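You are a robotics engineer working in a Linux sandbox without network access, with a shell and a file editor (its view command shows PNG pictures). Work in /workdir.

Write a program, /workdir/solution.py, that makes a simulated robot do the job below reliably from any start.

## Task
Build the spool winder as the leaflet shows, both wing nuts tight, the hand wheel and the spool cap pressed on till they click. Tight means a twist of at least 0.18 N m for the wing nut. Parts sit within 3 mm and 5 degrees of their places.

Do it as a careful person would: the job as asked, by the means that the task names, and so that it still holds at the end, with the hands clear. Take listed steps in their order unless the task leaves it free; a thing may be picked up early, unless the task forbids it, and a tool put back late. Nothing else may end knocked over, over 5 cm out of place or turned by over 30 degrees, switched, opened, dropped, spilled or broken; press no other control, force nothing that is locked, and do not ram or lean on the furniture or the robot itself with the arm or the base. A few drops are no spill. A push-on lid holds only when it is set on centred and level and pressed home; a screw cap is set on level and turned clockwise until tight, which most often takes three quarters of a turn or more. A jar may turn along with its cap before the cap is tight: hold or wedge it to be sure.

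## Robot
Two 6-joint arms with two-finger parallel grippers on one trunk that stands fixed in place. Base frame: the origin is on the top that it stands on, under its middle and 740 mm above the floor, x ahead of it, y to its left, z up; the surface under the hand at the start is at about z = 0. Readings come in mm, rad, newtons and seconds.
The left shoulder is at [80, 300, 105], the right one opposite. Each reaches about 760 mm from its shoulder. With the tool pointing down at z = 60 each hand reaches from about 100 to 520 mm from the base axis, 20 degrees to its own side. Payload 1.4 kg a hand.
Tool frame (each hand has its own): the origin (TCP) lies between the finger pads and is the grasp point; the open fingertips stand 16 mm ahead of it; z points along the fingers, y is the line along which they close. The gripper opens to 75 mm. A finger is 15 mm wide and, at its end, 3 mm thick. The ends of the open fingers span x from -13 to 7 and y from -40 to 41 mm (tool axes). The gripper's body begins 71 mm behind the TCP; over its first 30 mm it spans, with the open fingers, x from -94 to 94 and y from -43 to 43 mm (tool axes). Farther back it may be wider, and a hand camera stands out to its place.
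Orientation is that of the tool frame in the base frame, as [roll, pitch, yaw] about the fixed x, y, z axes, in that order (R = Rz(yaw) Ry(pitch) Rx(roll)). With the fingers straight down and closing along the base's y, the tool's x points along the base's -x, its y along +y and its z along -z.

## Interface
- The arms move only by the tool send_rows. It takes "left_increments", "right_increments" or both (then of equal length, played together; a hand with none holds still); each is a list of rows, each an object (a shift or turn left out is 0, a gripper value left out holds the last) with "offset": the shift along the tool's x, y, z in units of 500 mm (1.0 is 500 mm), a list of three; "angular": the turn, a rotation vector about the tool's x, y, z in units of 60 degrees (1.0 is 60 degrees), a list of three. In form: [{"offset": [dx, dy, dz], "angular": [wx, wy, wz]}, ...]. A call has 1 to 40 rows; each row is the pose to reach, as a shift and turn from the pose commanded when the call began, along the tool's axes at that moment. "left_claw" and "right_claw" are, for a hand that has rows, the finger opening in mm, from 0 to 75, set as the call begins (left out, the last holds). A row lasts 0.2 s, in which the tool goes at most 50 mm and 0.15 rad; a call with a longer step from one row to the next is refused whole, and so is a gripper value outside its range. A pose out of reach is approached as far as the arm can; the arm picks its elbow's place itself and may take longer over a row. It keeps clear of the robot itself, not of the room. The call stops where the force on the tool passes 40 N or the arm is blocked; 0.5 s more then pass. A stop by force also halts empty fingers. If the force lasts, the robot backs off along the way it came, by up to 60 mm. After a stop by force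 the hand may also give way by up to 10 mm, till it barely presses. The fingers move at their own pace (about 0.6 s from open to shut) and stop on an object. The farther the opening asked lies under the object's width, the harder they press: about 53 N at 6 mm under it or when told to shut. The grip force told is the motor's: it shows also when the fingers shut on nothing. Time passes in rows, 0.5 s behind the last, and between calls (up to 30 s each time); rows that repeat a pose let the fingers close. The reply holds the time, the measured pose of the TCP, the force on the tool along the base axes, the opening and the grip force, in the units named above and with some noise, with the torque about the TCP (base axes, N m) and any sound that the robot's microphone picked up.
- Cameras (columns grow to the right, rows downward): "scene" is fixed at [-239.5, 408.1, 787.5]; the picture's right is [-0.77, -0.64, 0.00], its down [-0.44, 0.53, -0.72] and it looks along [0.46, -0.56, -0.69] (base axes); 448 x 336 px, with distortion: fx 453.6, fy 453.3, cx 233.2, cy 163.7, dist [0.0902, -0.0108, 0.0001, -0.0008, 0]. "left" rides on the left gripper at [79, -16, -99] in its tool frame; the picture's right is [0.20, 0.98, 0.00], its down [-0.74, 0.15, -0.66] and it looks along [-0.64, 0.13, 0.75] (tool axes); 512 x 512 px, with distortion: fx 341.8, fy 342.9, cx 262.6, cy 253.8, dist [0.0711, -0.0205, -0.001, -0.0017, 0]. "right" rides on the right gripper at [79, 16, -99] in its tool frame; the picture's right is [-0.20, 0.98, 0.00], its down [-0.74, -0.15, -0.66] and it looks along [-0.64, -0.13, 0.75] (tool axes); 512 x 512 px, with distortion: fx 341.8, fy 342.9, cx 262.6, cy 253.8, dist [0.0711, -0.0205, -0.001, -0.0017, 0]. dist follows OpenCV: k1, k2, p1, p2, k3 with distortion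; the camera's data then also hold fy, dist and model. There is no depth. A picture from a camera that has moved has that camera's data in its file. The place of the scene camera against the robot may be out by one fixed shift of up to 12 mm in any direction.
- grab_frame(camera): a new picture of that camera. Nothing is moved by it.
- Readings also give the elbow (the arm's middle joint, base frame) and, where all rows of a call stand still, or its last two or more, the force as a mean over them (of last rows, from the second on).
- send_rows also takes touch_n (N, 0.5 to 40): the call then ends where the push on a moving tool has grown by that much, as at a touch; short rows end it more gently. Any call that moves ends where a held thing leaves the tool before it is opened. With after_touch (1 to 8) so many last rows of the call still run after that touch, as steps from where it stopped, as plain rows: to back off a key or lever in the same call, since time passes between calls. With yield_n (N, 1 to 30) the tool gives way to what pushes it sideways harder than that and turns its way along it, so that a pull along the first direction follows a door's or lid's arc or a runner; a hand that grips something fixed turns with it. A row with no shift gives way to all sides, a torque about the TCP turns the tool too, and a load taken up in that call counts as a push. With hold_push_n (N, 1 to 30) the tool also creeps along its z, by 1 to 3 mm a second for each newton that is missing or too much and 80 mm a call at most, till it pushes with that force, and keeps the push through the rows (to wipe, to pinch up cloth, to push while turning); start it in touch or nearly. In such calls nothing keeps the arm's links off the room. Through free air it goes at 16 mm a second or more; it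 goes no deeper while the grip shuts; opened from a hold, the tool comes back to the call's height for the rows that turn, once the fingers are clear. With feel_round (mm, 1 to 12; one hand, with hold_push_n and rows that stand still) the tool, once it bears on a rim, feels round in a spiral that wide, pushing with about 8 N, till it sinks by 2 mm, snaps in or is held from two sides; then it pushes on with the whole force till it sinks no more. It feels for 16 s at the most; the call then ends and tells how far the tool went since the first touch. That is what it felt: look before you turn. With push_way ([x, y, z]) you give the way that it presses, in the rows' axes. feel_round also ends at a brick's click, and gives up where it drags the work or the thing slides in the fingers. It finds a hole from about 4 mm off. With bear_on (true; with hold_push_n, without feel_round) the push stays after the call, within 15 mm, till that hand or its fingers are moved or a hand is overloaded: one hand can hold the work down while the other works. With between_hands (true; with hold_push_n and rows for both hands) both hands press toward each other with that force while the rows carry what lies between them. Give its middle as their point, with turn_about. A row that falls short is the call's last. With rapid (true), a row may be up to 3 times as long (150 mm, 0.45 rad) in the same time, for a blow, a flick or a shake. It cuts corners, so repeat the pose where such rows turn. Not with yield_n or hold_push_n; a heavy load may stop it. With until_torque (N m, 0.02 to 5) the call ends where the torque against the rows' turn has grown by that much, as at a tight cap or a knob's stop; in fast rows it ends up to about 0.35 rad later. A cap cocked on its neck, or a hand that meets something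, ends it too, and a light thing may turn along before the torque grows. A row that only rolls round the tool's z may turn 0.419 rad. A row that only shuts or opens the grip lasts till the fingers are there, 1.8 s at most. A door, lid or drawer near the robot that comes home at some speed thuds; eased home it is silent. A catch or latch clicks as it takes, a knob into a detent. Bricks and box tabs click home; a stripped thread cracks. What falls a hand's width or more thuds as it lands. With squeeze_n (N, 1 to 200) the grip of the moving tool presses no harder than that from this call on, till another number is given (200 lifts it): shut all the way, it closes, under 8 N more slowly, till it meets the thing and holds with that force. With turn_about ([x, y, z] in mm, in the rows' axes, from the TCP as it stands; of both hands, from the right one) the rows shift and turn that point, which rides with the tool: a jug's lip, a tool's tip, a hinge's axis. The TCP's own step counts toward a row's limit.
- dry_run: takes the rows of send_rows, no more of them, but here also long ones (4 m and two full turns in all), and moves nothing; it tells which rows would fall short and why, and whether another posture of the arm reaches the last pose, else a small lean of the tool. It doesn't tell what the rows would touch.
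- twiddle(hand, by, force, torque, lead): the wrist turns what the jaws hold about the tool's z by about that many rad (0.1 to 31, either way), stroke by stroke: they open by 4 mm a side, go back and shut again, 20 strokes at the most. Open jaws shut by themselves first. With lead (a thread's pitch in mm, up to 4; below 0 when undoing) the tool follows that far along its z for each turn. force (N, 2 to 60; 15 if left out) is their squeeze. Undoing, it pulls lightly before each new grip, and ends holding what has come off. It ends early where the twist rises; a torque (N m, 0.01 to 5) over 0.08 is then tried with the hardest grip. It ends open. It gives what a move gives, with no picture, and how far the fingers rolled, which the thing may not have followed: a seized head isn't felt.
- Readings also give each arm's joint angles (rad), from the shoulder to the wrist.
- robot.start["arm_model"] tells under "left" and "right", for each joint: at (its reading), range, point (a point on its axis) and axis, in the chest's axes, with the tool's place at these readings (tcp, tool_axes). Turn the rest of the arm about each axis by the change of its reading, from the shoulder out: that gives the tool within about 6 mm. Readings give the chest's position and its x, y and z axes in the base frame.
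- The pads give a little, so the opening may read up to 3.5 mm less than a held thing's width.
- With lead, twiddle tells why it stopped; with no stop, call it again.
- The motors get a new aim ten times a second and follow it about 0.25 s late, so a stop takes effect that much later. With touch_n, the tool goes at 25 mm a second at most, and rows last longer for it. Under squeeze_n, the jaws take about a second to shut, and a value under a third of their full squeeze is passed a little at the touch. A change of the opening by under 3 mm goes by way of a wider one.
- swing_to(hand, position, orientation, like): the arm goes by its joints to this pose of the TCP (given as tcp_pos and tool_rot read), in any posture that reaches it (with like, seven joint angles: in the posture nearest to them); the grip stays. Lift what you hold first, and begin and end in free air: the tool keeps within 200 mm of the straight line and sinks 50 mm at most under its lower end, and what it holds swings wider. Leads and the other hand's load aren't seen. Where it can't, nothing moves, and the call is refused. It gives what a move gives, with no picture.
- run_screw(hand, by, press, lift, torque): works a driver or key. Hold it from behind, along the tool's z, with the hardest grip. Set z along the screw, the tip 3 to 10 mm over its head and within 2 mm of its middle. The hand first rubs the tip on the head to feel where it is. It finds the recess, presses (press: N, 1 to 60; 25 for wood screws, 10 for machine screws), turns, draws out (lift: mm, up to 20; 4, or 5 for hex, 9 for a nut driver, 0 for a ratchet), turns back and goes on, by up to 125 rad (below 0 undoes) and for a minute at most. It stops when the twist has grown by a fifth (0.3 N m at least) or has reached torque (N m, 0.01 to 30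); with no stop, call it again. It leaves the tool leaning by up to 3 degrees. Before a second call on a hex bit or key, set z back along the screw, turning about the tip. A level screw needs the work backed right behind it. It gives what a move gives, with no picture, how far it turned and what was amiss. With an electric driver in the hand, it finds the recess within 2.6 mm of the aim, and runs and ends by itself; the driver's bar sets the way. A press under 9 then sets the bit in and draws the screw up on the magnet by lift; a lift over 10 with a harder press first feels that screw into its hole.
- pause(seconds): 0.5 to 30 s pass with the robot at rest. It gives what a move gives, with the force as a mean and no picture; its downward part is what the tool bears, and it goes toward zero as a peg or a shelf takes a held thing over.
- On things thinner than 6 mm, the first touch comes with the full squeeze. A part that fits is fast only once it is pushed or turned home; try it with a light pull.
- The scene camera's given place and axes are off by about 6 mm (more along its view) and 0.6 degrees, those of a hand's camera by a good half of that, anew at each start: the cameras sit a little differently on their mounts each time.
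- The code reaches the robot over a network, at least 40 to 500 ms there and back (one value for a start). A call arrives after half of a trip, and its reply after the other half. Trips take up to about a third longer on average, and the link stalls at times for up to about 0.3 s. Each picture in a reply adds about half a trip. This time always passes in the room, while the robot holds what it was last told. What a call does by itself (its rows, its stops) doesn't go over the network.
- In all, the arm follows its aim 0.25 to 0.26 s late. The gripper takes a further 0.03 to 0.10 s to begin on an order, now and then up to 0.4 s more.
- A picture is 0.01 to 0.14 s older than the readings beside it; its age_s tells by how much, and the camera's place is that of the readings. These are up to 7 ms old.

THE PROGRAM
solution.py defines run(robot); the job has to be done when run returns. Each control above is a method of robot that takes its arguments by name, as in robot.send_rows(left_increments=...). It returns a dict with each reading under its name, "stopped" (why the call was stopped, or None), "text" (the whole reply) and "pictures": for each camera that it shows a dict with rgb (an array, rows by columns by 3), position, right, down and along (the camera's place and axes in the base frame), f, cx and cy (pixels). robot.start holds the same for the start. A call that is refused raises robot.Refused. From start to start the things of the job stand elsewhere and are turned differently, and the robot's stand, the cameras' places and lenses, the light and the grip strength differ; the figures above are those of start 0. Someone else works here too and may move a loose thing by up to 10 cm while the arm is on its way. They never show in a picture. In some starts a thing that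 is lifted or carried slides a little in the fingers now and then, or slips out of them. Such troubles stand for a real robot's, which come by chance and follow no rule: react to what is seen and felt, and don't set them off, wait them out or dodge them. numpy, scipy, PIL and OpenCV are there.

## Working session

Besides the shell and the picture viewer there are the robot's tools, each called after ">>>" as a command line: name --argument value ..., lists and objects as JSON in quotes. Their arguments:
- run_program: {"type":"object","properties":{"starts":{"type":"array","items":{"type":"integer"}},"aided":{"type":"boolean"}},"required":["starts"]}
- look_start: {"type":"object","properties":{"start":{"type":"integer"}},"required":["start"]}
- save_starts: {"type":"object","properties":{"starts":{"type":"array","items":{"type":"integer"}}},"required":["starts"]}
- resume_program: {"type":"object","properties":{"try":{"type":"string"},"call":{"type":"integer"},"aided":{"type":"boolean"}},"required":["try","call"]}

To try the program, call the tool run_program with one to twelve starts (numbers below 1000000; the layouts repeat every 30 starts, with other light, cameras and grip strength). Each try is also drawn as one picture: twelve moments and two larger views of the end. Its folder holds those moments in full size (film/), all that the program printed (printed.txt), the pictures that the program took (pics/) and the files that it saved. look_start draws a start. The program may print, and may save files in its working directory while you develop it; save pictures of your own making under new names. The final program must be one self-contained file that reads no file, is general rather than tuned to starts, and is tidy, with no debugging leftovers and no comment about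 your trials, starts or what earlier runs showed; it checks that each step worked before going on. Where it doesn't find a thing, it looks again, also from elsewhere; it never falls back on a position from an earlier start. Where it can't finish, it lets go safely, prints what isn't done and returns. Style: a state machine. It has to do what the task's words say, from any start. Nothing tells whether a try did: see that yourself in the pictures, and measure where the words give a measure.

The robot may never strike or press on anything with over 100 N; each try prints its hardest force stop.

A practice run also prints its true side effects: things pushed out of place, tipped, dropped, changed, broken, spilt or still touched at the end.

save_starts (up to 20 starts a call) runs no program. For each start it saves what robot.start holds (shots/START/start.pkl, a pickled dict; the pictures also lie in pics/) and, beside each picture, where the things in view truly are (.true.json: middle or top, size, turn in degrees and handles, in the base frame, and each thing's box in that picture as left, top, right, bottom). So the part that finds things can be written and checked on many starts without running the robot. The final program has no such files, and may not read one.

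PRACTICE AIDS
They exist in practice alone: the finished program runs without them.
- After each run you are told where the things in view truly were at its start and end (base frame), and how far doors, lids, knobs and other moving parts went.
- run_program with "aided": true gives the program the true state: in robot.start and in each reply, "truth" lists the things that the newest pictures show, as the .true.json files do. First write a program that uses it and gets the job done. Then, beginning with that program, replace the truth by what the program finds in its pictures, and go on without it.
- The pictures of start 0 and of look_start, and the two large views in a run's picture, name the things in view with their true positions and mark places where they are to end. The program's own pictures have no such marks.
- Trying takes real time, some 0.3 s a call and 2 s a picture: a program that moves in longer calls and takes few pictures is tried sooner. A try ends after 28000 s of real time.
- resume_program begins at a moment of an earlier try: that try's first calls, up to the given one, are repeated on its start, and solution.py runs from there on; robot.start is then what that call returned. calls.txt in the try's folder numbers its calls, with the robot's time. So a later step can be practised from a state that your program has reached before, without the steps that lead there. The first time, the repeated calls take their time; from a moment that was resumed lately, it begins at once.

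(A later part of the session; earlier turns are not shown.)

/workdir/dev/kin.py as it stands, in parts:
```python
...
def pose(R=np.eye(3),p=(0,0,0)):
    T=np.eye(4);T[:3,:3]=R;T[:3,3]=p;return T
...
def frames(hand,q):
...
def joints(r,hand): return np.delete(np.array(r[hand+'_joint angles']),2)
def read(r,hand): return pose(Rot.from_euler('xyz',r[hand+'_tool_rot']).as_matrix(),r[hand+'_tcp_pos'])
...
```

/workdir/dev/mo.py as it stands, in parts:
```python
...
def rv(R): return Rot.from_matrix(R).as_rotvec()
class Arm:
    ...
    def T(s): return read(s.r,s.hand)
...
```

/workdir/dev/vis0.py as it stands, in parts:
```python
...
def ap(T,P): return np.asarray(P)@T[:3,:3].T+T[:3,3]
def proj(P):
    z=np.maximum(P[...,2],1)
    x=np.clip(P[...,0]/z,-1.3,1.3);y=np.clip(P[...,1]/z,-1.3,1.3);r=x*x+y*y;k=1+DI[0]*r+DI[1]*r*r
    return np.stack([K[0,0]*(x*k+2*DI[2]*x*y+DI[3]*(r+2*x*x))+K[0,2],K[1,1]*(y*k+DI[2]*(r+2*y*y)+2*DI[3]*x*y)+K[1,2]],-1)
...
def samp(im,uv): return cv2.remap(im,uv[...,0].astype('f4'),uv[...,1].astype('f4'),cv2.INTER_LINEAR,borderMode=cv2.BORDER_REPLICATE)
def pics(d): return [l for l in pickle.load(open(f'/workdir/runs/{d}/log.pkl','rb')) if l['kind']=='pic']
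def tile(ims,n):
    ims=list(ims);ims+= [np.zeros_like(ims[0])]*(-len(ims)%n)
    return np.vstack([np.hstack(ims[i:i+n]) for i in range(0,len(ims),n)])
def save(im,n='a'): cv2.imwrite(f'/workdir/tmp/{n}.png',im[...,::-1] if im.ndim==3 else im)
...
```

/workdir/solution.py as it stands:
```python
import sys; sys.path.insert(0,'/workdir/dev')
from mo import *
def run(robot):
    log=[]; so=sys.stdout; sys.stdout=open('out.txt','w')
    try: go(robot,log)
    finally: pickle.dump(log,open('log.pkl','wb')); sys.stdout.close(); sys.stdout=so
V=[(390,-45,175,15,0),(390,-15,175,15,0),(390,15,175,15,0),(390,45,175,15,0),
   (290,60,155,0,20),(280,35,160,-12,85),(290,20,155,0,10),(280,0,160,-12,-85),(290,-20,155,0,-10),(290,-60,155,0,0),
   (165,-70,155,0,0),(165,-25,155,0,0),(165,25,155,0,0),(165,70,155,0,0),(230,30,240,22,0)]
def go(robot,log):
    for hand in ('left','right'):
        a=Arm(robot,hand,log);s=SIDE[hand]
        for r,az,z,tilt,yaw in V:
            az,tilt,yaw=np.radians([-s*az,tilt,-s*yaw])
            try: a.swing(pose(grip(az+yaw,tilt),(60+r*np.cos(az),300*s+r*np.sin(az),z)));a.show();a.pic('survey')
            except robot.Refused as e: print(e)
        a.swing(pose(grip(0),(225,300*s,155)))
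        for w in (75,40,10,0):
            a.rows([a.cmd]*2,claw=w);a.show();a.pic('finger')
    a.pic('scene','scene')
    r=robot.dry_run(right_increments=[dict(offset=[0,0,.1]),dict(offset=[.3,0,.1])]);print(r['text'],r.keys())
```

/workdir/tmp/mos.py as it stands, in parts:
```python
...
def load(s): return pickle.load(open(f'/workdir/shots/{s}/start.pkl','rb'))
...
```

>>> run_program --starts '[0,1,2,3,4,5,6,7,8,9,10,11]' --aided true

```text
start 0: the program ran to its end; ended at 58 s after 80 calls; force stops 0; side effects: none; picture: runs/009_start0/film.png
truly, at the start (base frame, mm): winder base middle [348.0, -108.0, 23.0], turned -88.0 degrees; steel axle middle [255.0, -291.0, 21.0], turned -90.0 degrees; steel axle middle [255.0, -323.0, 21.0], turned -90.0 degrees; steel axle middle [255.0, -355.0, 21.0], turned -90.0 degrees; steel axle middle [255.0, -387.0, 21.0], turned -90.0 degrees; crank gear middle [166.0, 103.0, 18.0], turned 139.0 degrees; large idler gear middle [158.0, -46.0, 8.0], turned -79.0 degrees; spindle gear middle [266.0, 78.0, 33.0], turned 154.0 degrees; winder pillar middle [224.0, -83.0, 8.0], turned 45.0 degrees; winder pillar middle [422.0, 224.0, 8.0], turned -81.0 degrees; winder bridge middle [458.0, -188.0, 4.0], turned -80.0 degrees; empty sample spool middle [170.0, -282.0, 13.0], turned 92.0 degrees; guide post middle [227.0, -144.0, 32.0], turned 21.0 degrees; guide roller middle [395.0, -380.0, 7.0], turned 172.0 degrees; wing nut middle [422.0, 63.0, 8.0], turned -149.0 degrees; wing nut middle [414.0, 111.0, 8.0], turned -40.0 degrees
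truly, at the end (base frame, mm): winder base middle [348.0, -108.0, 23.0], turned -88.0 degrees; steel axle middle [255.0, -291.0, 21.0], turned -90.0 degrees; steel axle middle [255.0, -323.0, 21.0], turned -90.0 degrees; steel axle middle [255.0, -355.0, 21.0], turned -90.0 degrees; steel axle middle [255.0, -387.0, 21.0], turned -90.0 degrees; crank gear middle [166.0, 103.0, 18.0], turned 139.0 degrees; small idler gear middle [329.0, 218.0, 8.0], turned -168.0 degrees; large idler gear middle [158.0, -46.0, 8.0], turned -79.0 degrees; spindle gear middle [266.0, 78.0, 33.0], turned 154.0 degrees; winder pillar middle [224.0, -83.0, 8.0], turned 45.0 degrees; winder pillar middle [422.0, 224.0, 8.0], turned -81.0 degrees; winder bridge middle [458.0, -188.0, 4.0], turned -80.0 degrees; spool collar middle [162.0, -457.0, 4.0], turned 126.0 degrees; empty sample spool middle [170.0, -282.0, 13.0], turned 92.0 degrees; guide post middle [227.0, -144.0, 32.0], turned 21.0 degrees; guide roller middle [395.0, -380.0, 7.0], turned 172.0 degrees

start 1: the program ran to its end; ended at 50 s after 80 calls; force stops 0; side effects: none; picture: runs/009_start1/film.png
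truly, at the start (base frame, mm): winder base middle [302.0, -26.0, 23.0], turned -90.0 degrees; crank gear middle [310.0, 288.0, 18.0], turned 152.0 degrees; small idler gear middle [431.0, 132.0, 8.0], turned 40.0 degrees; large idler gear middle [284.0, 152.0, 8.0], turned -83.0 degrees; spindle gear middle [78.0, 148.0, 33.0], turned -100.0 degrees; winder pillar middle [198.0, 11.0, 8.0], turned 8.0 degrees; winder bridge middle [449.0, -28.0, 4.0], turned -81.0 degrees; spool collar middle [408.0, -226.0, 4.0], turned -8.0 degrees; empty sample spool middle [354.0, -314.0, 13.0], turned -73.0 degrees; guide post middle [341.0, -186.0, 32.0], turned 97.0 degrees; wing nut middle [410.0, 305.0, 8.0], turned 49.0 degrees; wing nut middle [152.0, 62.0, 8.0], turned 6.0 degrees; hand wheel middle [463.0, -294.0, 21.0], turned 85.0 degrees; spool cap middle [181.0, -286.0, 7.0], turned -156.0 degrees; fluted nut middle [400.0, 390.0, 6.0], turned -90.0 degrees; fluted nut middle [335.0, 400.0, 6.0], turned -90.0 degrees
truly, at the end (base frame, mm): winder base middle [302.0, -26.0, 23.0], turned -90.0 degrees; steel axle middle [275.0, -175.0, 21.0], turned -88.0 degrees; steel axle middle [276.0, -207.0, 21.0], turned -88.0 degrees; steel axle middle [277.0, -239.0, 21.0], turned -88.0 degrees; steel axle middle [278.0, -271.0, 21.0], turned -88.0 degrees; crank gear middle [310.0, 288.0, 18.0], turned 152.0 degrees; small idler gear middle [431.0, 132.0, 8.0], turned 40.0 degrees; large idler gear middle [284.0, 152.0, 8.0], turned -83.0 degrees; spindle gear middle [78.0, 148.0, 33.0], turned -100.0 degrees; winder pillar middle [198.0, 11.0, 8.0], turned 8.0 degrees; winder bridge middle [449.0, -28.0, 4.0], turned -81.0 degrees; spool collar middle [408.0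, -226.0, 4.0], turned -8.0 degrees; empty sample spool middle [354.0, -314.0, 13.0], turned -73.0 degrees; guide post middle [341.0, -186.0, 32.0], turned 97.0 degrees; hand wheel middle [463.0, -294.0, 21.0], turned 85.0 degrees; spool cap middle [181.0, -286.0, 7.0], turned -156.0 degrees

start 2: the program ran to its end; ended at 82 s after 80 calls; force stops 0; side effects: none; picture: runs/009_start2/film.png
truly, at the start (base frame, mm): winder base middle [354.0, -228.0, 23.0], turned -85.0 degrees; steel axle middle [255.0, -391.0, 21.0], turned -90.0 degrees; steel axle middle [255.0, -423.0, 21.0], turned -90.0 degrees; steel axle middle [255.0, -455.0, 21.0], turned -90.0 degrees; steel axle middle [255.0, -487.0, 21.0], turned -90.0 degrees; crank gear middle [311.0, -16.0, 18.0], turned -168.0 degrees; small idler gear middle [248.0, -124.0, 8.0], turned 114.0 degrees; large idler gear middle [161.0, -235.0, 8.0], turned -78.0 degrees; spindle gear middle [193.0, -10.0, 33.0], turned 37.0 degrees; winder pillar middle [388.0, 17.0, 8.0], turned 76.0 degrees; winder pillar middle [411.0, 87.0, 8.0], turned 29.0 degrees; winder bridge middle [459.0, -249.0, 4.0], turned -86.0 degrees; spool collar middle [478.0, -542.0, 4.0], turned -64.0 degrees; empty sample spool middle [422.0, -420.0, 13.0], turned -98.0 degrees; guide post middle [196.0, -451.0, 32.0], turned -21.0 degrees; guide roller middle [421.0, -503.0, 7.0], turned -109.0 degrees
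truly, at the end (base frame, mm): winder base middle [354.0, -228.0, 23.0], turned -85.0 degrees; steel axle middle [255.0, -391.0, 21.0], turned -90.0 degrees; steel axle middle [255.0, -423.0, 21.0], turned -90.0 degrees; steel axle middle [255.0, -455.0, 21.0], turned -90.0 degrees; steel axle middle [255.0, -487.0, 21.0], turned -90.0 degrees; crank gear middle [311.0, -16.0, 18.0], turned -168.0 degrees; small idler gear middle [248.0, -124.0, 8.0], turned 114.0 degrees; large idler gear middle [161.0, -235.0, 8.0], turned -78.0 degrees; spindle gear middle [193.0, -10.0, 33.0], turned 37.0 degrees; winder pillar middle [411.0, 87.0, 8.0], turned 29.0 degrees; winder bridge middle [459.0, -249.0, 4.0], turned -86.0 degrees; spool collar middle [478.0, -542.0, 4.0], turned -64.0 degrees; empty sample spool middle [422.0, -420.0, 13.0], turned -98.0 degrees; guide post middle [196.0, -451.0, 32.0], turned -21.0 degrees; guide roller middle [421.0, -503.0, 7.0], turned -109.0 degrees; wing nut middle [454.0, -76.0, 8.0], turned 157.0 degrees

start 3: the program ran to its end; ended at 51 s after 80 calls; force stops 0; side effects: none; picture: runs/009_start3/film.png
truly, at the start (base frame, mm): winder base middle [315.0, -222.0, 23.0], turned -88.0 degrees; steel axle middle [247.0, -476.0, 21.0], turned -86.0 degrees; steel axle middle [250.0, -508.0, 21.0], turned -86.0 degrees; crank gear middle [325.0, 21.0, 18.0], turned 29.0 degrees; small idler gear middle [211.0, -228.0, 8.0], turned 95.0 degrees; large idler gear middle [415.0, -22.0, 8.0], turned 78.0 degrees; spindle gear middle [101.0, 106.0, 33.0], turned 55.0 degrees; winder pillar middle [163.0, -193.0, 8.0], turned 112.0 degrees; winder pillar middle [144.0, -46.0, 8.0], turned -170.0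 degrees; winder bridge middle [431.0, -210.0, 4.0], turned -89.0 degrees; spool collar middle [503.0, -520.0, 4.0], turned -141.0 degrees; empty sample spool middle [206.0, -320.0, 13.0], turned -95.0 degrees; guide roller middle [318.0, -431.0, 7.0], turned -177.0 degrees; wing nut middle [83.0, -7.0, 8.0], turned 15.0 degrees; wing nut middle [347.0, 127.0, 8.0], turned 180.0 degrees; hand wheel middle [152.0, -418.0, 21.0], turned -41.0 degrees
truly, at the end (base frame, mm): winder base middle [315.0, -222.0, 23.0], turned -88.0 degrees; steel axle middle [242.0, -412.0, 21.0], turned -86.0 degrees; steel axle middle [245.0, -444.0, 21.0], turned -86.0 degrees; steel axle middle [247.0, -476.0, 21.0], turned -86.0 degrees; steel axle middle [250.0, -508.0, 21.0], turned -86.0 degrees; crank gear middle [325.0, 21.0, 18.0], turned 29.0 degrees; small idler gear middle [211.0, -228.0, 8.0], turned 95.0 degrees; large idler gear middle [415.0, -22.0, 8.0], turned 78.0 degrees; spindle gear middle [101.0, 106.0, 33.0], turned 55.0 degrees; winder pillar middle [163.0, -193.0, 8.0], turned 112.0 degrees; winder pillar middle [144.0, -46.0, 8.0], turned -170.0 degrees; winder bridge middle [431.0, -210.0, 4.0], turned -89.0 degrees; spool collar middle [503.0, -520.0, 4.0], turned -141.0 degrees; empty sample spool middle [206.0, -320.0, 13.0], turned -95.0 degrees; guide roller middle [318.0, -431.0, 7.0], turned -177.0 degrees; wing nut middle [83.0, -7.0, 8.0], turned 15.0 degrees

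start 4: the program ran to its end; ended at 69 s after 80 calls; force stops 0; side effects: none; picture: runs/009_start4/film.png
truly, at the start (base frame, mm): winder base middle [321.0, -219.0, 23.0], turned -90.0 degrees; steel axle middle [261.0, -486.0, 21.0], turned -88.0 degrees; crank gear middle [136.0, -26.0, 18.0], turned -173.0 degrees; small idler gear middle [354.0, -20.0, 8.0], turned -78.0 degrees; large idler gear middle [151.0, -230.0, 8.0], turned 133.0 degrees; spindle gear middle [136.0, -150.0, 33.0], turned 44.0 degrees; winder pillar middle [136.0, 129.0, 8.0], turned 139.0 degrees; winder pillar middle [236.0, -142.0, 8.0], turned -94.0 degrees; winder bridge middle [423.0, -163.0, 4.0], turned -93.0 degrees; spool collar middle [424.0, -482.0, 4.0], turned -53.0 degrees; guide post middle [232.0, -253.0, 32.0], turned -73.0 degrees; guide roller middle [387.0, -542.0, 7.0], turned -39.0 degrees; wing nut middle [413.0, -10.0, 8.0], turned -84.0 degrees; wing nut middle [407.0, 108.0, 8.0], turned 73.0 degrees; hand wheel middle [423.0, -384.0, 21.0], turned -75.0 degrees; spool cap middle [623.0, -521.0, 7.0], turned 26.0 degrees
truly, at the end (base frame, mm): winder base middle [321.0, -219.0, 23.0], turned -90.0 degrees; steel axle middle [258.0, -390.0, 21.0], turned -88.0 degrees; steel axle middle [259.0, -422.0, 21.0], turned -88.0 degrees; steel axle middle [260.0, -454.0, 21.0], turned -88.0 degrees; steel axle middle [261.0, -486.0, 21.0], turned -88.0 degrees; crank gear middle [136.0, -26.0, 18.0], turned -173.0 degrees; small idler gear middle [354.0, -20.0, 8.0], turned -78.0 degrees; large idler gear middle [151.0, -230.0, 8.0], turned 133.0 degrees; spindle gear middle [136.0, -150.0, 33.0], turned 44.0 degrees;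 winder pillar middle [136.0, 129.0, 8.0], turned 139.0 degrees; winder pillar middle [236.0, -142.0, 8.0], turned -94.0 degrees; winder bridge middle [423.0, -163.0, 4.0], turned -93.0 degrees; spool collar middle [424.0, -482.0, 4.0], turned -53.0 degrees; empty sample spool middle [132.0, -450.0, 13.0], turned 122.0 degrees; guide post middle [232.0, -253.0, 32.0], turned -73.0 degrees; guide roller middle [387.0, -542.0, 7.0], turned -39.0 degrees

start 5: the program ran to its end; ended at 63 s after 80 calls; force stops 0; side effects: none; picture: runs/009_start5/film.png
truly, at the start (base frame, mm): winder base middle [345.0, -34.0, 23.0], turned -88.0 degrees; crank gear middle [404.0, 166.0, 18.0], turned 41.0 degrees; small idler gear middle [185.0, -26.0, 8.0], turned 97.0 degrees; large idler gear middle [201.0, -106.0, 8.0], turned 52.0 degrees; spindle gear middle [327.0, 288.0, 33.0], turned -119.0 degrees; winder pillar middle [374.0, 270.0, 8.0], turned -104.0 degrees; winder bridge middle [470.0, -50.0, 4.0], turned -84.0 degrees; spool collar middle [169.0, -248.0, 4.0], turned -157.0 degrees; empty sample spool middle [345.0, -344.0, 13.0], turned -142.0 degrees; guide post middle [442.0, -301.0, 32.0], turned -115.0 degrees; guide roller middle [504.0, -338.0, 7.0], turned 66.0 degrees; wing nut middle [142.0, 136.0, 8.0], turned 74.0 degrees; wing nut middle [214.0, 231.0, 8.0], turned -7.0 degrees; hand wheel middle [122.0, -152.0, 21.0], turned -95.0 degrees; spool cap middle [466.0, -393.0, 7.0], turned -111.0 degrees; fluted nut middle [400.0, 340.0, 6.0], turned -90.0 degrees
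truly, at the end (base frame, mm): winder base middle [345.0, -34.0, 23.0], turned -88.0 degrees; steel axle middle [259.0, -218.0, 21.0], turned -87.0 degrees; steel axle middle [261.0, -250.0, 21.0], turned -87.0 degrees; steel axle middle [262.0, -282.0, 21.0], turned -87.0 degrees; steel axle middle [264.0, -314.0, 21.0], turned -87.0 degrees; crank gear middle [404.0, 166.0, 18.0], turned 41.0 degrees; large idler gear middle [201.0, -106.0, 8.0], turned 52.0 degrees; spindle gear middle [327.0, 288.0, 33.0], turned -119.0 degrees; winder pillar middle [374.0, 270.0, 8.0], turned -104.0 degrees; winder pillar middle [235.0, 145.0, 8.0], turned -83.0 degrees; winder bridge middle [470.0, -50.0, 4.0], turned -84.0 degrees; spool collar middle [169.0, -248.0, 4.0], turned -157.0 degrees; empty sample spool middle [345.0, -344.0, 13.0], turned -142.0 degrees; guide post middle [442.0, -301.0, 32.0], turned -115.0 degrees; guide roller middle [504.0, -338.0, 7.0], turned 66.0 degrees; wing nut middle [214.0, 231.0, 8.0], turned -7.0 degrees

start 6: the program ran to its end; ended at 92 s after 80 calls; force stops 0; side effects: none; picture: runs/009_start6/film.png
truly, at the start (base frame, mm): winder base middle [341.0, -338.0, 23.0], turned -84.0 degrees; crank gear middle [338.0, -87.0, 18.0], turned 67.0 degrees; small idler gear middle [238.0, -191.0, 8.0], turned 14.0 degrees; large idler gear middle [190.0, -38.0, 8.0], turned 93.0 degrees; spindle gear middle [417.0, -118.0, 33.0], turned -17.0 degrees; winder pillar middle [333.0, 35.0, 8.0], turned 4.0 degrees; winder bridge middle [474.0, -380.0, 4.0], turned -87.0 degrees; spool collar middle [475.0, -610.0, 4.0], turned 31.0 degrees; empty sample spool middle [91.0, -466.0, 13.0], turned 62.0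 degrees; guide post middle [373.0, -672.0, 32.0], turned 91.0 degrees; guide roller middle [211.0, -355.0, 7.0], turned 47.0 degrees; wing nut middle [467.0, -185.0, 8.0], turned -90.0 degrees; wing nut middle [358.0, -9.0, 8.0], turned -57.0 degrees; hand wheel middle [390.0, -600.0, 21.0], turned -137.0 degrees; spool cap middle [122.0, -361.0, 7.0], turned 79.0 degrees; control board middle [363.0, 350.0, 31.0], turned -90.0 degrees
truly, at the end (base frame, mm): winder base middle [341.0, -338.0, 23.0], turned -84.0 degrees; steel axle middle [274.0, -520.0, 21.0], turned -92.0 degrees; crank gear middle [338.0, -87.0, 18.0], turned 67.0 degrees; small idler gear middle [238.0, -191.0, 8.0], turned 14.0 degrees; large idler gear middle [190.0, -38.0, 8.0], turned 93.0 degrees; spindle gear middle [417.0, -118.0, 33.0], turned -17.0 degrees; winder pillar middle [246.0, -264.0, 8.0], turned -125.0 degrees; winder pillar middle [333.0, 35.0, 8.0], turned 4.0 degrees; winder bridge middle [474.0, -380.0, 4.0], turned -87.0 degrees; spool collar middle [475.0, -610.0, 4.0], turned 31.0 degrees; empty sample spool middle [91.0, -466.0, 13.0], turned 62.0 degrees; guide post middle [373.0, -672.0, 32.0], turned 91.0 degrees; guide roller middle [211.0, -355.0, 7.0], turned 47.0 degrees; wing nut middle [467.0, -185.0, 8.0], turned -90.0 degrees; wing nut middle [358.0, -9.0, 8.0], turned -57.0 degrees; hand wheel middle [390.0, -600.0, 21.0], turned -137.0 degrees

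start 7: the program ran to its end; ended at 57 s after 80 calls; force stops 0; side effects: none; picture: runs/009_start7/film.png
truly, at the start (base frame, mm): winder base middle [174.0, -122.0, 23.0], turned -170.0 degrees; steel axle middle [354.0, -246.0, 21.0], turned -95.0 degrees; steel axle middle [351.0, -278.0, 21.0], turned -95.0 degrees; steel axle middle [348.0, -309.0, 21.0], turned -95.0 degrees; steel axle middle [345.0, -341.0, 21.0], turned -95.0 degrees; crank gear middle [100.0, 17.0, 18.0], turned -17.0 degrees; small idler gear middle [172.0, 155.0, 8.0], turned 122.0 degrees; large idler gear middle [209.0, 3.0, 8.0], turned -121.0 degrees; spindle gear middle [255.0, 126.0, 33.0], turned -30.0 degrees; winder pillar middle [422.0, -132.0, 8.0], turned -32.0 degrees; winder pillar middle [354.0, 123.0, 8.0], turned 75.0 degrees; winder bridge middle [360.0, -65.0, 4.0], turned 91.0 degrees; spool collar middle [516.0, -442.0, 4.0], turned -87.0 degrees; empty sample spool middle [429.0, -429.0, 13.0], turned 173.0 degrees; guide post middle [212.0, -281.0, 32.0], turned 47.0 degrees; guide roller middle [293.0, -282.0, 7.0], turned -172.0 degrees
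truly, at the end (base frame, mm): winder base middle [174.0, -122.0, 23.0], turned -170.0 degrees; steel axle middle [354.0, -246.0, 21.0], turned -95.0 degrees; steel axle middle [351.0, -278.0, 21.0], turned -95.0 degrees; steel axle middle [348.0, -309.0, 21.0], turned -95.0 degrees; steel axle middle [345.0, -341.0, 21.0], turned -95.0 degrees; crank gear middle [100.0, 17.0, 18.0], turned -17.0 degrees; small idler gear middle [172.0, 155.0, 8.0], turned 122.0 degrees; large idler gear middle [209.0, 3.0, 8.0], turned -121.0 degrees; spindle gear middle [255.0, 126.0, 33.0], turned -30.0 degrees; winder pillar middle [422.0, -132.0, 8.0], turned -32.0 degrees; winder pillar middle [354.0, 123.0, 8.0], turned 75.0 degrees; winder bridge middle [360.0, -65.0, 4.0], turned 91.0 degrees; spool collar middle [516.0, -442.0, 4.0], turned -87.0 degrees; empty sample spool middle [429.0, -429.0, 13.0], turned 173.0 degrees; guide post middle [212.0, -281.0, 32.0], turned 47.0 degrees; guide roller middle [293.0, -282.0, 7.0], turned -172.0 degrees

start 8: the program ran to its end; ended at 50 s after 80 calls; force stops 0; side effects: none; picture: runs/009_start8/film.png
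truly, at the start (base frame, mm): winder base middle [339.0, -31.0, 23.0], turned -89.0 degrees; steel axle middle [392.0, -196.0, 21.0], turned -117.0 degrees; steel axle middle [378.0, -225.0, 21.0], turned -117.0 degrees; steel axle middle [363.0, -254.0, 21.0], turned -117.0 degrees; steel axle middle [349.0, -282.0, 21.0], turned -117.0 degrees; crank gear middle [110.0, 39.0, 18.0], turned -65.0 degrees; small idler gear middle [137.0, -87.0, 8.0], turned -32.0 degrees; large idler gear middle [400.0, 206.0, 8.0], turned 16.0 degrees; spindle gear middle [237.0, -7.0, 33.0], turned -163.0 degrees; winder pillar middle [134.0, 146.0, 8.0], turned 71.0 degrees; winder pillar middle [318.0, 283.0, 8.0], turned 131.0 degrees; winder bridge middle [457.0, -29.0, 4.0], turned -100.0 degrees; spool collar middle [267.0, -324.0, 4.0], turned -132.0 degrees; empty sample spool middle [476.0, -365.0, 13.0], turned 169.0 degrees; guide post middle [260.0, -240.0, 32.0], turned -136.0 degrees; guide roller middle [191.0, -109.0, 7.0], turned -48.0 degrees
truly, at the end (base frame, mm): winder base middle [339.0, -31.0, 23.0], turned -89.0 degrees; steel axle middle [392.0, -196.0, 21.0], turned -117.0 degrees; steel axle middle [378.0, -225.0, 21.0], turned -117.0 degrees; steel axle middle [363.0, -254.0, 21.0], turned -117.0 degrees; steel axle middle [349.0, -282.0, 21.0], turned -117.0 degrees; small idler gear middle [137.0, -87.0, 8.0], turned -32.0 degrees; large idler gear middle [400.0, 206.0, 8.0], turned 16.0 degrees; spindle gear middle [237.0, -7.0, 33.0], turned -163.0 degrees; winder pillar middle [134.0, 146.0, 8.0], turned 71.0 degrees; winder pillar middle [318.0, 283.0, 8.0], turned 131.0 degrees; winder bridge middle [457.0, -29.0, 4.0], turned -100.0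 degrees; spool collar middle [267.0, -324.0, 4.0], turned -132.0 degrees; empty sample spool middle [476.0, -365.0, 13.0], turned 169.0 degrees; guide post middle [260.0, -240.0, 32.0], turned -136.0 degrees; guide roller middle [191.0, -109.0, 7.0], turned -48.0 degrees; wing nut middle [339.0, 234.0, 8.0], turned -33.0 degrees

start 9: the program ran to its end; ended at 58 s after 80 calls; force stops 0; side effects: none; picture: runs/009_start9/film.png
truly, at the start (base frame, mm): winder base middle [330.0, -138.0, 23.0], turned -92.0 degrees; crank gear middle [236.0, 126.0, 18.0], turned -85.0 degrees; small idler gear middle [236.0, -126.0, 8.0], turned -101.0 degrees; spindle gear middle [343.0, 201.0, 33.0], turned -58.0 degrees; winder pillar middle [140.0, -65.0, 8.0], turned 127.0 degrees; winder pillar middle [345.0, 254.0, 8.0], turned 118.0 degrees; winder bridge middle [425.0, -52.0, 4.0], turned 86.0 degrees; spool collar middle [515.0, -455.0, 4.0], turned -44.0 degrees; empty sample spool middle [169.0, -209.0, 13.0], turned -88.0 degrees; guide post middle [512.0, -363.0, 32.0], turned 28.0 degrees; guide roller middle [386.0, -435.0, 7.0], turned 73.0 degrees; wing nut middle [417.0, 171.0, 8.0], turned -123.0 degrees; hand wheel middle [354.0, -334.0, 21.0], turned -67.0 degrees; spool cap middle [469.0, -325.0, 7.0], turned 98.0 degrees; fluted nut middle [400.0, 290.0, 6.0], turned -90.0 degrees; fluted nut middle [335.0, 300.0, 6.0], turned -90.0 degrees
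truly, at the end (base frame, mm): winder base middle [330.0, -138.0, 23.0], turned -92.0 degrees; steel axle middle [153.0, -319.0, 21.0], turned -52.0 degrees; steel axle middle [173.0, -344.0, 21.0], turned -52.0 degrees; steel axle middle [192.0, -369.0, 21.0], turned -52.0 degrees; steel axle middle [212.0, -395.0, 21.0], turned -52.0 degrees; crank gear middle [236.0, 126.0, 18.0], turned -85.0 degrees; small idler gear middle [236.0, -126.0, 8.0], turned -101.0 degrees; large idler gear middle [327.0, 130.0, 8.0], turned 81.0 degrees; spindle gear middle [343.0, 201.0, 33.0], turned -58.0 degrees; winder pillar middle [140.0, -65.0, 8.0], turned 127.0 degrees; winder pillar middle [345.0, 254.0, 8.0], turned 118.0 degrees; winder bridge middle [425.0, -52.0, 4.0], turned 86.0 degrees; spool collar middle [515.0, -455.0, 4.0], turned -44.0 degrees; empty sample spool middle [169.0, -209.0, 13.0], turned -88.0 degrees; guide post middle [512.0, -363.0, 32.0], turned 28.0 degrees; guide roller middle [386.0, -435.0, 7.0], turned 73.0 degrees

start 10: the program ran to its end; ended at 63 s after 80 calls; force stops 0; side effects: none; picture: runs/009_start10/film.png
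truly, at the start (base frame, mm): winder base middle [345.0, -13.0, 23.0], turned 87.0 degrees; steel axle middle [251.0, -248.0, 21.0], turned -90.0 degrees; crank gear middle [196.0, 72.0, 18.0], turned -72.0 degrees; small idler gear middle [212.0, -57.0, 8.0], turned -159.0 degrees; large idler gear middle [188.0, 205.0, 8.0], turned 26.0 degrees; spindle gear middle [330.0, 348.0, 33.0], turned -101.0 degrees; winder pillar middle [272.0, 180.0, 8.0], turned -76.0 degrees; winder pillar middle [344.0, 146.0, 8.0], turned -3.0 degrees; winder bridge middle [453.0, -20.0, 4.0], turned 81.0 degrees; spool collar middle [534.0, -335.0, 4.0], turned 116.0 degrees; empty sample spool middle [435.0, -231.0, 13.0], turned -98.0 degrees; guide post middle [122.0, -77.0, 32.0], turned 98.0 degrees; guide roller middle [381.0, -330.0, 7.0], turned -26.0 degrees; wing nut middle [414.0, 260.0, 8.0], turned -54.0 degrees; wing nut middle [421.0, 185.0, 8.0], turned 38.0 degrees; hand wheel middle [331.0, -246.0, 21.0], turned 125.0 degrees
truly, at the end (base frame, mm): winder base middle [345.0, -13.0, 23.0], turned 87.0 degrees; steel axle middle [251.0, -184.0, 21.0], turned -90.0 degrees; steel axle middle [251.0, -216.0, 21.0], turned -90.0 degrees; steel axle middle [251.0, -248.0, 21.0], turned -90.0 degrees; steel axle middle [251.0, -280.0, 21.0], turned -90.0 degrees; crank gear middle [196.0, 72.0, 18.0], turned -72.0 degrees; small idler gear middle [212.0, -57.0, 8.0], turned -159.0 degrees; large idler gear middle [188.0, 205.0, 8.0], turned 26.0 degrees; spindle gear middle [330.0, 348.0, 33.0], turned -101.0 degrees; winder pillar middle [272.0, 180.0, 8.0], turned -76.0 degrees; winder pillar middle [344.0, 146.0, 8.0], turned -3.0 degrees; winder bridge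 middle [453.0, -20.0, 4.0], turned 81.0 degrees; spool collar middle [534.0, -335.0, 4.0], turned 116.0 degrees; empty sample spool middle [435.0, -231.0, 13.0], turned -98.0 degrees; guide post middle [122.0, -77.0, 32.0], turned 98.0 degrees; guide roller middle [381.0, -330.0, 7.0], turned -26.0 degrees

start 11: the program ran to its end; ended at 66 s after 80 calls; force stops 0; side effects: none; picture: runs/009_start11/film.png
truly, at the start (base frame, mm): winder base middle [341.0, -237.0, 23.0], turned -95.0 degrees; steel axle middle [255.0, -391.0, 21.0], turned -90.0 degrees; steel axle middle [255.0, -423.0, 21.0], turned -90.0 degrees; steel axle middle [255.0, -487.0, 21.0], turned -90.0 degrees; crank gear middle [210.0, -224.0, 18.0], turned 47.0 degrees; small idler gear middle [196.0, 50.0, 8.0], turned -86.0 degrees; large idler gear middle [210.0, -17.0, 8.0], turned -163.0 degrees; spindle gear middle [339.0, 23.0, 33.0], turned -126.0 degrees; winder pillar middle [414.0, 5.0, 8.0], turned 97.0 degrees; winder pillar middle [249.0, -155.0, 8.0], turned -121.0 degrees; winder bridge middle [450.0, -271.0, 4.0], turned -90.0 degrees; spool collar middle [322.0, -514.0, 4.0], turned -77.0 degrees; empty sample spool middle [360.0, -433.0, 13.0], turned -58.0 degrees; guide roller middle [206.0, -533.0, 7.0], turned -78.0 degrees; wing nut middle [145.0, 105.0, 8.0], turned 178.0 degrees; wing nut middle [320.0, 112.0, 8.0], turned 68.0 degrees
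truly, at the end (base frame, mm): winder base middle [341.0, -237.0, 23.0], turned -95.0 degrees; steel axle middle [255.0, -391.0, 21.0], turned -90.0 degrees; steel axle middle [255.0, -423.0, 21.0], turned -90.0 degrees; steel axle middle [255.0, -455.0, 21.0], turned -90.0 degrees; steel axle middle [255.0, -487.0, 21.0], turned -90.0 degrees; crank gear middle [210.0, -224.0, 18.0], turned 47.0 degrees; winder pillar middle [249.0, -155.0, 8.0], turned -121.0 degrees; winder bridge middle [450.0, -271.0, 4.0], turned -90.0 degrees; spool collar middle [322.0, -514.0, 4.0], turned -77.0 degrees; empty sample spool middle [360.0, -433.0, 13.0], turned -58.0 degrees; guide post middle [62.0, -427.0, 32.0], turned 67.0 degrees; guide roller middle [206.0, -533.0, 7.0], turned -78.0 degrees; wing nut middle [320.0, 112.0, 8.0], turned 68.0 degrees; hand wheel middle [189.0, -357.0, 21.0], turned -81.0 degrees; spool cap middle [446.0, -444.0, 7.0], turned -42.0 degrees; terminal block middle [255.0, 299.0, 17.0], turned -90.0 degrees
```

```bash
cd /workdir; tail -5 runs/009_start0/out.txt; cat runs/009_start*/out.txt | grep -v read-cmd | sort | uniq -c | cut -c1-200; for d in runs/009_start*; do echo $(stat -c '%y' $d/solution.py $d/log.pkl | cut -c12-19); done
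```

```text
 t 53.4 read-cmd [3.9 0.4 2.7] [-0.32 -1.03  0.09] dq mrad [  7.    -0.76 -14.41  -4.42   5.2    3.  ] F [-0.2 -0.5  0.3] [-0.01, -0.02, 0.0] w 75.1 None
 t 54.8 read-cmd [ 2.4 -0.3  1.3] [-0.21 -0.69 -0.02] dq mrad [ 2.   -0.76 -7.41 -4.42  3.2   2.  ] F [0.2 0.4 0.3] [-0.01, -0.03, -0.03] w 40.0 None
 t 56.3 read-cmd [ 2.1 -0.2  1.3] [-0.21 -0.63  0.09] dq mrad [ 3.   -0.76 -7.41 -2.42  3.2   2.  ] F [ 0.4 -0.2  0.8] [0.01, -0.02, -0.01] w 10.0 None
 t 57.7 read-cmd [ 2.  -0.1  1.3] [-0.21 -0.63  0.09] dq mrad [ 3.   -0.76 -7.41 -2.42  3.2   2.  ] F [ 0.2  0.3 -0.1] [-0.02, -0.05, -0.02] w 0.0 None
right hand would fall short: row 2 (row 2: the arm would meet the robot's body; short by 85.0 mm and 0.0 rad; no clear posture reaches the last pose from here) dict_keys(['stopped', 'text', 'right hand would fall short', 'truth', 'pictures'])
      6 right hand would fall short: row 2 (row 2: the arm would meet the robot's body; short by 85.0 mm and 0.0 rad; no clear posture reaches the last pose from here) dict_keys(['stopped', 'text', 'r
      6 right hand would fall short: row 2 (row 2: the arm would meet the robot's body; short by 86.0 mm and 0.0 rad; no clear posture reaches the last pose from here) dict_keys(['stopped', 'text', 'r
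21:49:50 21:52:07
21:49:50 21:52:01
21:51:09 21:53:13
21:50:28 21:52:47
21:50:28 21:53:03
21:49:50 21:52:08
21:49:50 21:52:19
21:50:28 21:52:49
21:51:08 21:53:29
21:50:23 21:52:37
21:51:03 21:53:03
21:51:10 21:53:12
```

```bash
cd /workdir && cat >> dev/vis0.py <<'E'
def est(r,hand):
    q=joints(r,hand);T=read(r,hand);F=fk(hand,q);J=jac(hand,q)
    W=1/np.r_[[.08]*3,[.001]*3]
    return q+np.linalg.lstsq(np.vstack([J*W[:,None],np.eye(6)/.0007]),np.r_[np.r_[T[:3,3]-F[:3,3],rv(T[:3,:3]@F[:3,:3].T)]*W,np.zeros(6)],rcond=None)[0]
def grav(hand,q):
    F=frames(hand,q);s=SIDE[hand]
    ms=[(1,1.4,(0,0,132)),(2,1.0,(122,0,55)),(3,.45,(20,0,-55)),(4,.4,(0,0,-35)),(5,.7,(-15,0,-85))]
    ax=[(0,0,-s),(0,1,0),(0,1,0),(0,1,0),(s,0,0),(0,0,s)]
    return np.array([sum(np.cross(ap(F[k],c)-F[j][:3,3],(0,0,-9.81*m))@(F[j][:3,:3]@ax[j]) for k,m,c in ms if k>=j)/1000 for j in range(6)])
X0={'left':pose(rot(np.radians([-34.334,-27.963,74.698])),(79,-16.3,-99)),'right':pose(rot(np.radians([-29.511,-36.227,96.821])),(79,16.3,-99))}
def truth(L):
    th={}
    for l in L:
        for t in l.get('truth') or []: th[(t['name'],tuple(t.get('centre',t.get('top'))))]=t
    return list(th.values())
E
cat > tmp/e1.py <<'E'
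import sys; sys.path.insert(0,'dev')
from vis0 import *
FM={'left':[(0,300),(135,170),(190,170),(190,260),(150,415),(310,395),(315,205),(385,205),(512,350),(512,512),(0,512)]}
FM['right']=[(525-x,y) for x,y in FM['left']]+[(0,512)]
def fmask(hand):
    m=np.full((512,512),255,'u1');cv2.fillPoly(m,[np.array(FM[hand],'i4')],0);m[400:]=0;return m
def feats(rgb,C,hand):
    c=C[:2,3]+C[:2,2]*200;S=1.0;n=int(280/S)
    g=np.stack(np.meshgrid(c[0]+S*np.arange(-n,n),c[1]+S*np.arange(-n,n)),-1);g=np.dstack([g,0*g[...,0]])
    P=ap(inv(C),g);uv=proj(P).astype('f4')
    f=cv2.GaussianBlur(rgb.astype('f4'),(0,0),1.2)+3;lg=np.log(f);ch=np.dstack([lg[...,0]-lg[...,1],lg[...,1]-lg[...,2]]);fm=fmask(hand)>0
    rough=fm&(ch[...,1]>.15)&(ch[...,1]<.6)&(np.abs(ch[...,0]-.12)<.2)
    if rough.sum()<500: return np.zeros((0,2)),np.zeros((0,2)),None,None
    ok=fm&(np.linalg.norm(ch-np.median(ch[rough],0),axis=2)<.13)
    m=cv2.remap(ok.astype('u1'),uv[...,0],uv[...,1],cv2.INTER_NEAREST)*(P[...,2]>50)*(np.linalg.norm(P,axis=2)<2*C[2,3])
    m=cv2.erode(m.astype('u1'),np.ones((5,5))).astype('f4')
    G=np.log(samp(rgb.astype('f4').mean(2),uv)+5)
    G=(G-cv2.GaussianBlur(G*m,(0,0),8)/(cv2.GaussianBlur(m,(0,0),8)+1e-4))*m
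    I=np.clip(128+G*1200,0,255).astype('u1')
    kp,de=cv2.SIFT_create(1200,sigma=2.0,enable_precise_upscale=True).detectAndCompute(I,cv2.erode(m.astype('u1'),np.ones((11,11))))
    p=np.array([k.pt for k in kp]).reshape(-1,2);W=c+S*(p-n)
    return W,ap(inv(C),np.c_[W,0*W[:,0]]),de,I
def match(A,B):
    if min(len(A[0]),len(B[0]))<20: return None
    D=2*512**2-2*A[2]@B[2].T+1e7*(np.abs(A[0][:,None]-B[0][None]).max(2)>90)
    j=D.argmin(1);s=np.partition(D,1,axis=1);i=np.where((s[:,0]<.6*s[:,1])&(s[:,0]<1e5))[0];j=j[i]
    if len(i)<12: return None
    H,k=cv2.findHomography(A[0][i],B[0][j],cv2.RANSAC,1.5)
    if H is None or k.sum()<12: return None
    k=np.where(k.ravel())[0];n=len(k);k=k[np.linspace(0,len(k)-1,min(len(k),25)).astype(int)]
    return A[1][i[k]],B[1][j[k]],n
def hit(C,d): d=d@C[:3,:3].T;return C[:2,3]-d[:,:2]*(C[2,3]/d[:,2:])
if __name__=='__main__':
 for st in range(12):
    t0=time.time();L=[l for l in pics(f'009_start{st}') if l['tag']=='survey']
    Q=[est(l['r'],l['hand']) for l in L];H=[l['hand'] for l in L]
    F=[feats(l['pic']['rgb'],fk(h,q)@X0[h],h) for l,h,q in zip(L,H,Q)]
    if st==0: save(tile([F[i][3] for i in (17,21,27)],3))
    M={(i,j):m for i in range(len(L)) for j in range(i) if (m:=match(F[i],F[j])) is not None}
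    print(st,time.time()-t0,len(M),'cross',sum(H[i]!=H[j] for i,j in M),np.median([m[2] for m in M.values()]),[sum(k in p for p in M) for k in range(len(L))])
    pickle.dump((Q,H,M),open(f'tmp/M{st}.pkl','wb'))
E
python3 tmp/e1.py
```

```text
0 30.09897494316101 139 cross 43 40.0 [1, 0, 8, 10, 13, 13, 11, 8, 5, 3, 2, 8, 13, 11, 15, 5, 8, 12, 15, 11, 15, 10, 11, 10, 6, 5, 9, 13, 9, 18]
1 32.65786075592041 124 cross 35 33.5 [3, 4, 9, 10, 10, 13, 12, 10, 9, 4, 4, 9, 13, 10, 13, 3, 7, 4, 13, 13, 11, 8, 6, 8, 4, 3, 6, 10, 7, 12]
2 31.97429084777832 142 cross 51 56.0 [2, 3, 12, 13, 15, 14, 16, 7, 5, 4, 3, 6, 13, 11, 15, 5, 4, 10, 17, 15, 16, 9, 8, 6, 5, 3, 7, 15, 12, 13]
3 33.13921594619751 141 cross 40 47.0 [2, 4, 11, 13, 12, 14, 16, 9, 7, 4, 3, 7, 13, 12, 17, 5, 7, 5, 14, 13, 15, 11, 7, 8, 5, 3, 7, 12, 11, 15]
4 32.59081983566284 142 cross 45 49.0 [4, 1, 11, 12, 12, 13, 15, 7, 5, 4, 3, 5, 13, 10, 14, 5, 7, 10, 16, 14, 16, 11, 10, 9, 5, 4, 7, 14, 11, 16]
5 30.912073373794556 149 cross 46 54.0 [3, 4, 9, 15, 13, 13, 16, 8, 7, 4, 3, 9, 14, 12, 14, 5, 7, 8, 13, 13, 14, 11, 11, 9, 5, 5, 11, 13, 11, 18]
6 34.87979602813721 151 cross 47 56.0 [4, 3, 8, 15, 14, 16, 10, 9, 6, 5, 4, 7, 14, 14, 14, 4, 6, 11, 15, 14, 15, 13, 10, 8, 6, 5, 8, 14, 14, 16]
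7 38.993951082229614 145 cross 38 45.0 [1, 4, 9, 13, 13, 14, 14, 9, 8, 4, 2, 7, 14, 10, 16, 4, 7, 11, 15, 13, 14, 12, 11, 10, 5, 4, 7, 11, 13, 15]
8 31.04068875312805 144 cross 34 61.5 [4, 6, 10, 14, 12, 12, 13, 11, 10, 5, 5, 10, 14, 11, 13, 4, 8, 9, 13, 12, 12, 11, 10, 10, 6, 4, 7, 12, 10, 10]
9 32.37406873703003 132 cross 31 39.5 [1, 0, 8, 10, 11, 13, 14, 8, 7, 4, 3, 7, 11, 9, 15, 5, 6, 9, 13, 11, 13, 9, 11, 10, 6, 4, 8, 11, 12, 15]
10 32.050697565078735 146 cross 40 44.0 [3, 5, 9, 12, 12, 14, 15, 9, 7, 4, 3, 8, 12, 10, 15, 4, 8, 9, 17, 12, 14, 12, 9, 10, 6, 4, 9, 14, 11, 15]
11 34.45392036437988 140 cross 50 50.0 [3, 2, 11, 14, 13, 14, 14, 7, 6, 3, 3, 6, 14, 13, 15, 5, 4, 9, 16, 14, 14, 11, 6, 7, 5, 3, 7, 15, 11, 15]
```

```bash
cd /workdir && cat > tmp/e2.py <<'E'
import sys; sys.path.insert(0,'dev')
from vis0 import *
np.set_printoptions(precision=1)
def hitJ(C,d):
    d=d@C[:3,:3].T;v=-d*(C[2,3]/d[:,2:]);P=np.zeros((len(d),2,3));P[:,0,0]=P[:,1,1]=1;P[:,:,2]=-d[:,:2]/d[:,2:]
    return C[:2,3]+v[:,:2],np.concatenate([P,np.cross(v[:,None],P)],2)
def camJ(h,q,X):
    T=fk(h,q);C=T@X;J=jac(h,q);J[:3]+=np.cross(J[3:].T,C[:3,3]-T[:3,3]).T
    JX=np.zeros((6,6));JX[:3,:3]=JX[3:,3:]=T[:3,:3]
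    return C,J,JX
def ba(Q,H,M,sp=.003,sc=1e-6,comp=np.zeros(6)):
    N=len(Q);x=np.zeros(36+6*N);G=np.array([grav(h,q) for h,q in zip(H,Q)])
    sig=np.r_[np.tile(np.r_[[.04]*6,[3]*3,[.005]*3,sc*np.array([1,1,1,10,10,10])],2),np.tile(np.ones(6)*sp,N)]
    for it in range(8):
        Cs=[];Js=[]
        for i,(h,q) in enumerate(zip(H,Q)):
            o=18*(h=='right');X=pose(rot(x[o+9:o+12])@X0[h][:3,:3],X0[h][:3,3]+x[o+6:o+9])
            C,J,JX=camJ(h,q+x[o:o+6]+x[36+6*i:42+6*i]+(comp+x[o+12:o+18])*G[i],X);D=np.zeros((6,len(x)));D[:,o:o+6]=J;D[:,o+6:o+12]=JX;D[:,o+12:o+18]=J*G[i];D[:,36+6*i:42+6*i]=J;Cs.append(C);Js.append(D)
        A=np.diag(1/sig**2);b=-x/sig**2;rs=[]
        for (i,j),(a,c,n) in M.items():
            p,Jp=hitJ(Cs[i],a);q,Jq=hitJ(Cs[j],c);r=(p-q).ravel();s=max(.5,20*.35**it);w=1/(1+(r/s)**2)/.5**2
            J=np.hstack([Jp.reshape(-1,6),-Jq.reshape(-1,6)]);D=np.vstack([Js[i],Js[j]]);A+=D.T@((J.T*w)@J)@D;b-=D.T@(J.T@(w*r));rs.append(r)
        x+=np.linalg.solve(A,b)
    return x,np.sqrt(np.diag(np.linalg.inv(A))),np.median(np.abs(np.concatenate(rs))),Cs,G
if __name__=='__main__':
  for st in range(12):
    Q,H,M=pickle.load(open(f'tmp/M{st}.pkl','rb'))
    x,sd,res,Cs,G=ba(Q,H,M,sc=.005)
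    for o in (0,18): print(st,'%.2f'%res,'off',x[o:o+6]*1e3,'cam',x[o+6:o+9],x[o+9:o+12]*1e3,'comp',x[o+13:o+17]*1e3,'play',x[36:].reshape(-1,6)[o//18*15:][:15].std(0)*1e3)
  print(sd[:18]*np.r_[[1e3]*6,1,1,1,[1e3]*9],sd[36:].reshape(-1,6).mean(0)*1e3)
E
python3 tmp/e2.py
```

```text
0 0.23 off [ 29.   -8.5  17.1 -96.4   5.3  35.5] cam [-7.5 -0.1  3.9] [ 3.2  4.1 -0.2] comp [ 0.5  1.1  1.6 12.6] play [1.7 1.3 0.8 1.1 1.2 1.9]
0 0.23 off [-35.6  -5.5   8.2 -15.8 -24.   14.3] cam [ 5.4  2.2 -3.3] [-1.7  5.2 -0.3] comp [ 0.4  2.4  4.4 -1.4] play [2.3 2.1 2.3 1.3 4.7 1.7]
1 0.30 off [-33.3  -5.5   0.1   6.8 -22.9  42.8] cam [ 6.5  1.7 -5. ] [ 0.2  6.7 -1.5] comp [ 0.6  2.3  9.5 -3.4] play [2.2 2.6 3.  2.5 7.5 2.6]
1 0.30 off [ 30.4  -5.4   9.5 -75.   -4.8 -13.5] cam [ 1.8  2.5 -3.9] [ 1.8  5.2 -1. ] comp [-0.1  2.2  3.   4.4] play [2.3 2.3 2.7 2.6 7.7 2.7]
2 0.25 off [  7.9  -0.4  -6.5  -7.6  41.9 -48.7] cam [ 1.2 -0.6 -1.3] [-1.2  5.1  0.9] comp [ 0.9 -2.2  0.8 14.9] play [2.1 1.9 1.9 2.4 3.4 1.2]
2 0.25 off [ 18.6  -4.7  -5.8 -24.5   8.7  -6.5] cam [ 4.6 -0.1 -4.6] [0.4 8.7 0.1] comp [  1.3  -2.   -0.4 -26. ] play [2.1 3.6 3.3 2.4 8.5 2.8]
3 0.25 off [-12.2  -4.7   7.3  29.8 -18.8 -86.5] cam [ 1.7 -3.1 -2.7] [-1.6  2.1  2.3] comp [ 0.9 -0.8  5.8 13.3] play [2.2 2.5 1.6 2.3 3.9 1.7]
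3 0.25 off [26.4 -3.   2.3  7.  36.7 10.7] cam [ 1.8 -2.8 -3.1] [3.1 5.2 1.2] comp [ 0.8 -0.9  5.  14.8] play [2.  1.9 1.6 1.5 4.8 1.8]
4 0.26 off [ 21.5  -8.7   6.3 -29.9  31.8 -24.9] cam [-0.1 -3.8  0.3] [-2.2  7.3  1.7] comp [ 0.9 -0.4 -2.4 22.8] play [2.  2.8 1.6 2.  5.2 2.3]
4 0.26 off [ 5.1 -2.7 -0.2  1.8 18.5 -4.5] cam [ 3.5  2.1 -2.7] [ 2.2 10.  -0.6] comp [  0.7  -1.9   6.2 -10.4] play [1.5 2.2 2.  2.  5.6 1.4]
5 0.21 off [ 21.4  -5.9  -2.3 -61.3  32.8 -20.8] cam [ 0.8  2.3 -2.5] [-2.   2.6 -0.5] comp [ 0.8 -0.   0.4 -0.3] play [2.4 2.6 1.9 1.9 4.2 2.5]
5 0.21 off [-11.5  -0.6  11.1 -56.7 -19.2  38.3] cam [-3.4  3.   0.6] [-5.4  2.4 -0.6] comp [ 0.2  0.7  1.6 14.3] play [2.7 2.3 2.2 1.4 5.1 2.3]
6 0.22 off [ 48.1  -0.6   4.4 -26.4  16.3 -46.6] cam [ 0.5  0.6 -3.8] [6.8 3.3 0.5] comp [ 0.3  0.4  1.  -7. ] play [2.1 2.5 2.2 1.8 6.2 2.2]
6 0.22 off [-39.7 -12.9  22.5  51.5 -14.4   6.4] cam [ 2.5 -2.5 -6.1] [-2.5  3.3  1.1] comp [ 0.9  3.9 10.4 13.9] play [1.9 1.8 1.9 2.2 2.7 1.7]
7 0.28 off [  7.7  -7.3  15.8  19.4  29.2 -48.8] cam [ 1.1  2.5 -1.2] [ 1.1  9.3 -0.1] comp [ 1.1 -0.6  7.7  5.8] play [2.2 3.7 1.9 2.2 5.6 1.8]
7 0.28 off [ 9.8 -5.2 10.1 -1.9 -3.9 44.2] cam [ 1.9 -1.3 -1. ] [-2.5  9.5  1.2] comp [ 0.7  0.6  5.7 10.1] play [2.5 2.3 2.  1.8 6.5 1.8]
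8 0.20 off [-7.  -9.2 -2.6 21.1 -3.5 54.9] cam [ 3.7 -2.9 -6.6] [ 7.   0.4 -0. ] comp [ 0.7  3.   7.8 10.5] play [2.  1.2 1.4 1.6 3.2 1.4]
8 0.20 off [19.3 -5.6  5.5 -9.2 25.5 -1. ] cam [ 3.7  0.  -3.7] [-6.1  2.   0.1] comp [0.5 2.5 9.1 1.7] play [2.1 1.2 1.5 1.4 4.3 1.6]
9 0.27 off [ -1.5 -13.6  20.8  21.3  16.7  78.5] cam [-4.6 -4.  -2.8] [-0.3  6.4  0.3] comp [ 1.1  2.1 10.2  2.3] play [2.  2.3 1.8 2.1 4.5 2.6]
9 0.27 off [ 12.2 -11.1  18.    0.6  20.8  58.6] cam [ 2.4  0.7 -2.2] [-6.   0.1  0.8] comp [ 0.5  3.4  8.4 15.2] play [2.4 1.6 2.  1.7 4.5 1.1]
10 0.24 off [  3.3  -7.5  10.8 -20.4  13.1  40.1] cam [ 4.4 -0.2 -1.9] [-2.   2.  -0.8] comp [0.5 2.7 8.1 3.5] play [2.1 1.8 2.  1.4 3.2 1.9]
10 0.24 off [-12.8  -6.2  18.6 -34.  -41.5  49.9] cam [ 6.3  3.1 -4.6] [0.6 5.5 0. ] comp [-0.1  4.2  3.8 -0.6] play [ 2.4  3.3  3.9  2.2 11.2  2.8]
11 0.27 off [-10.9 -10.7  11.8 -13.9  -8.4  32.5] cam [-2.3  1.  -5. ] [ 2.6  2.4 -0.7] comp [ 0.4  4.3  8.2 -3.1] play [2.4 1.6 2.2 0.9 3.  1.6]
11 0.27 off [ 15.3  -6.1  29.  -65.2  -5.1  41.9] cam [-1.3  4.8 -5.3] [-2.5  4.  -1.1] comp [ -0.1   5.1   2.9 -16.4] play [2.4 2.6 2.8 1.4 9.4 3.2]
[ 1.8  3.4 21.8  8.6  1.9  5.1  0.5  0.7  2.   1.8  3.   4.9  5.   0.4  4.   4.  15.5 50. ] [1.5 1.7 1.9 1.8 1.5 1.6]
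```

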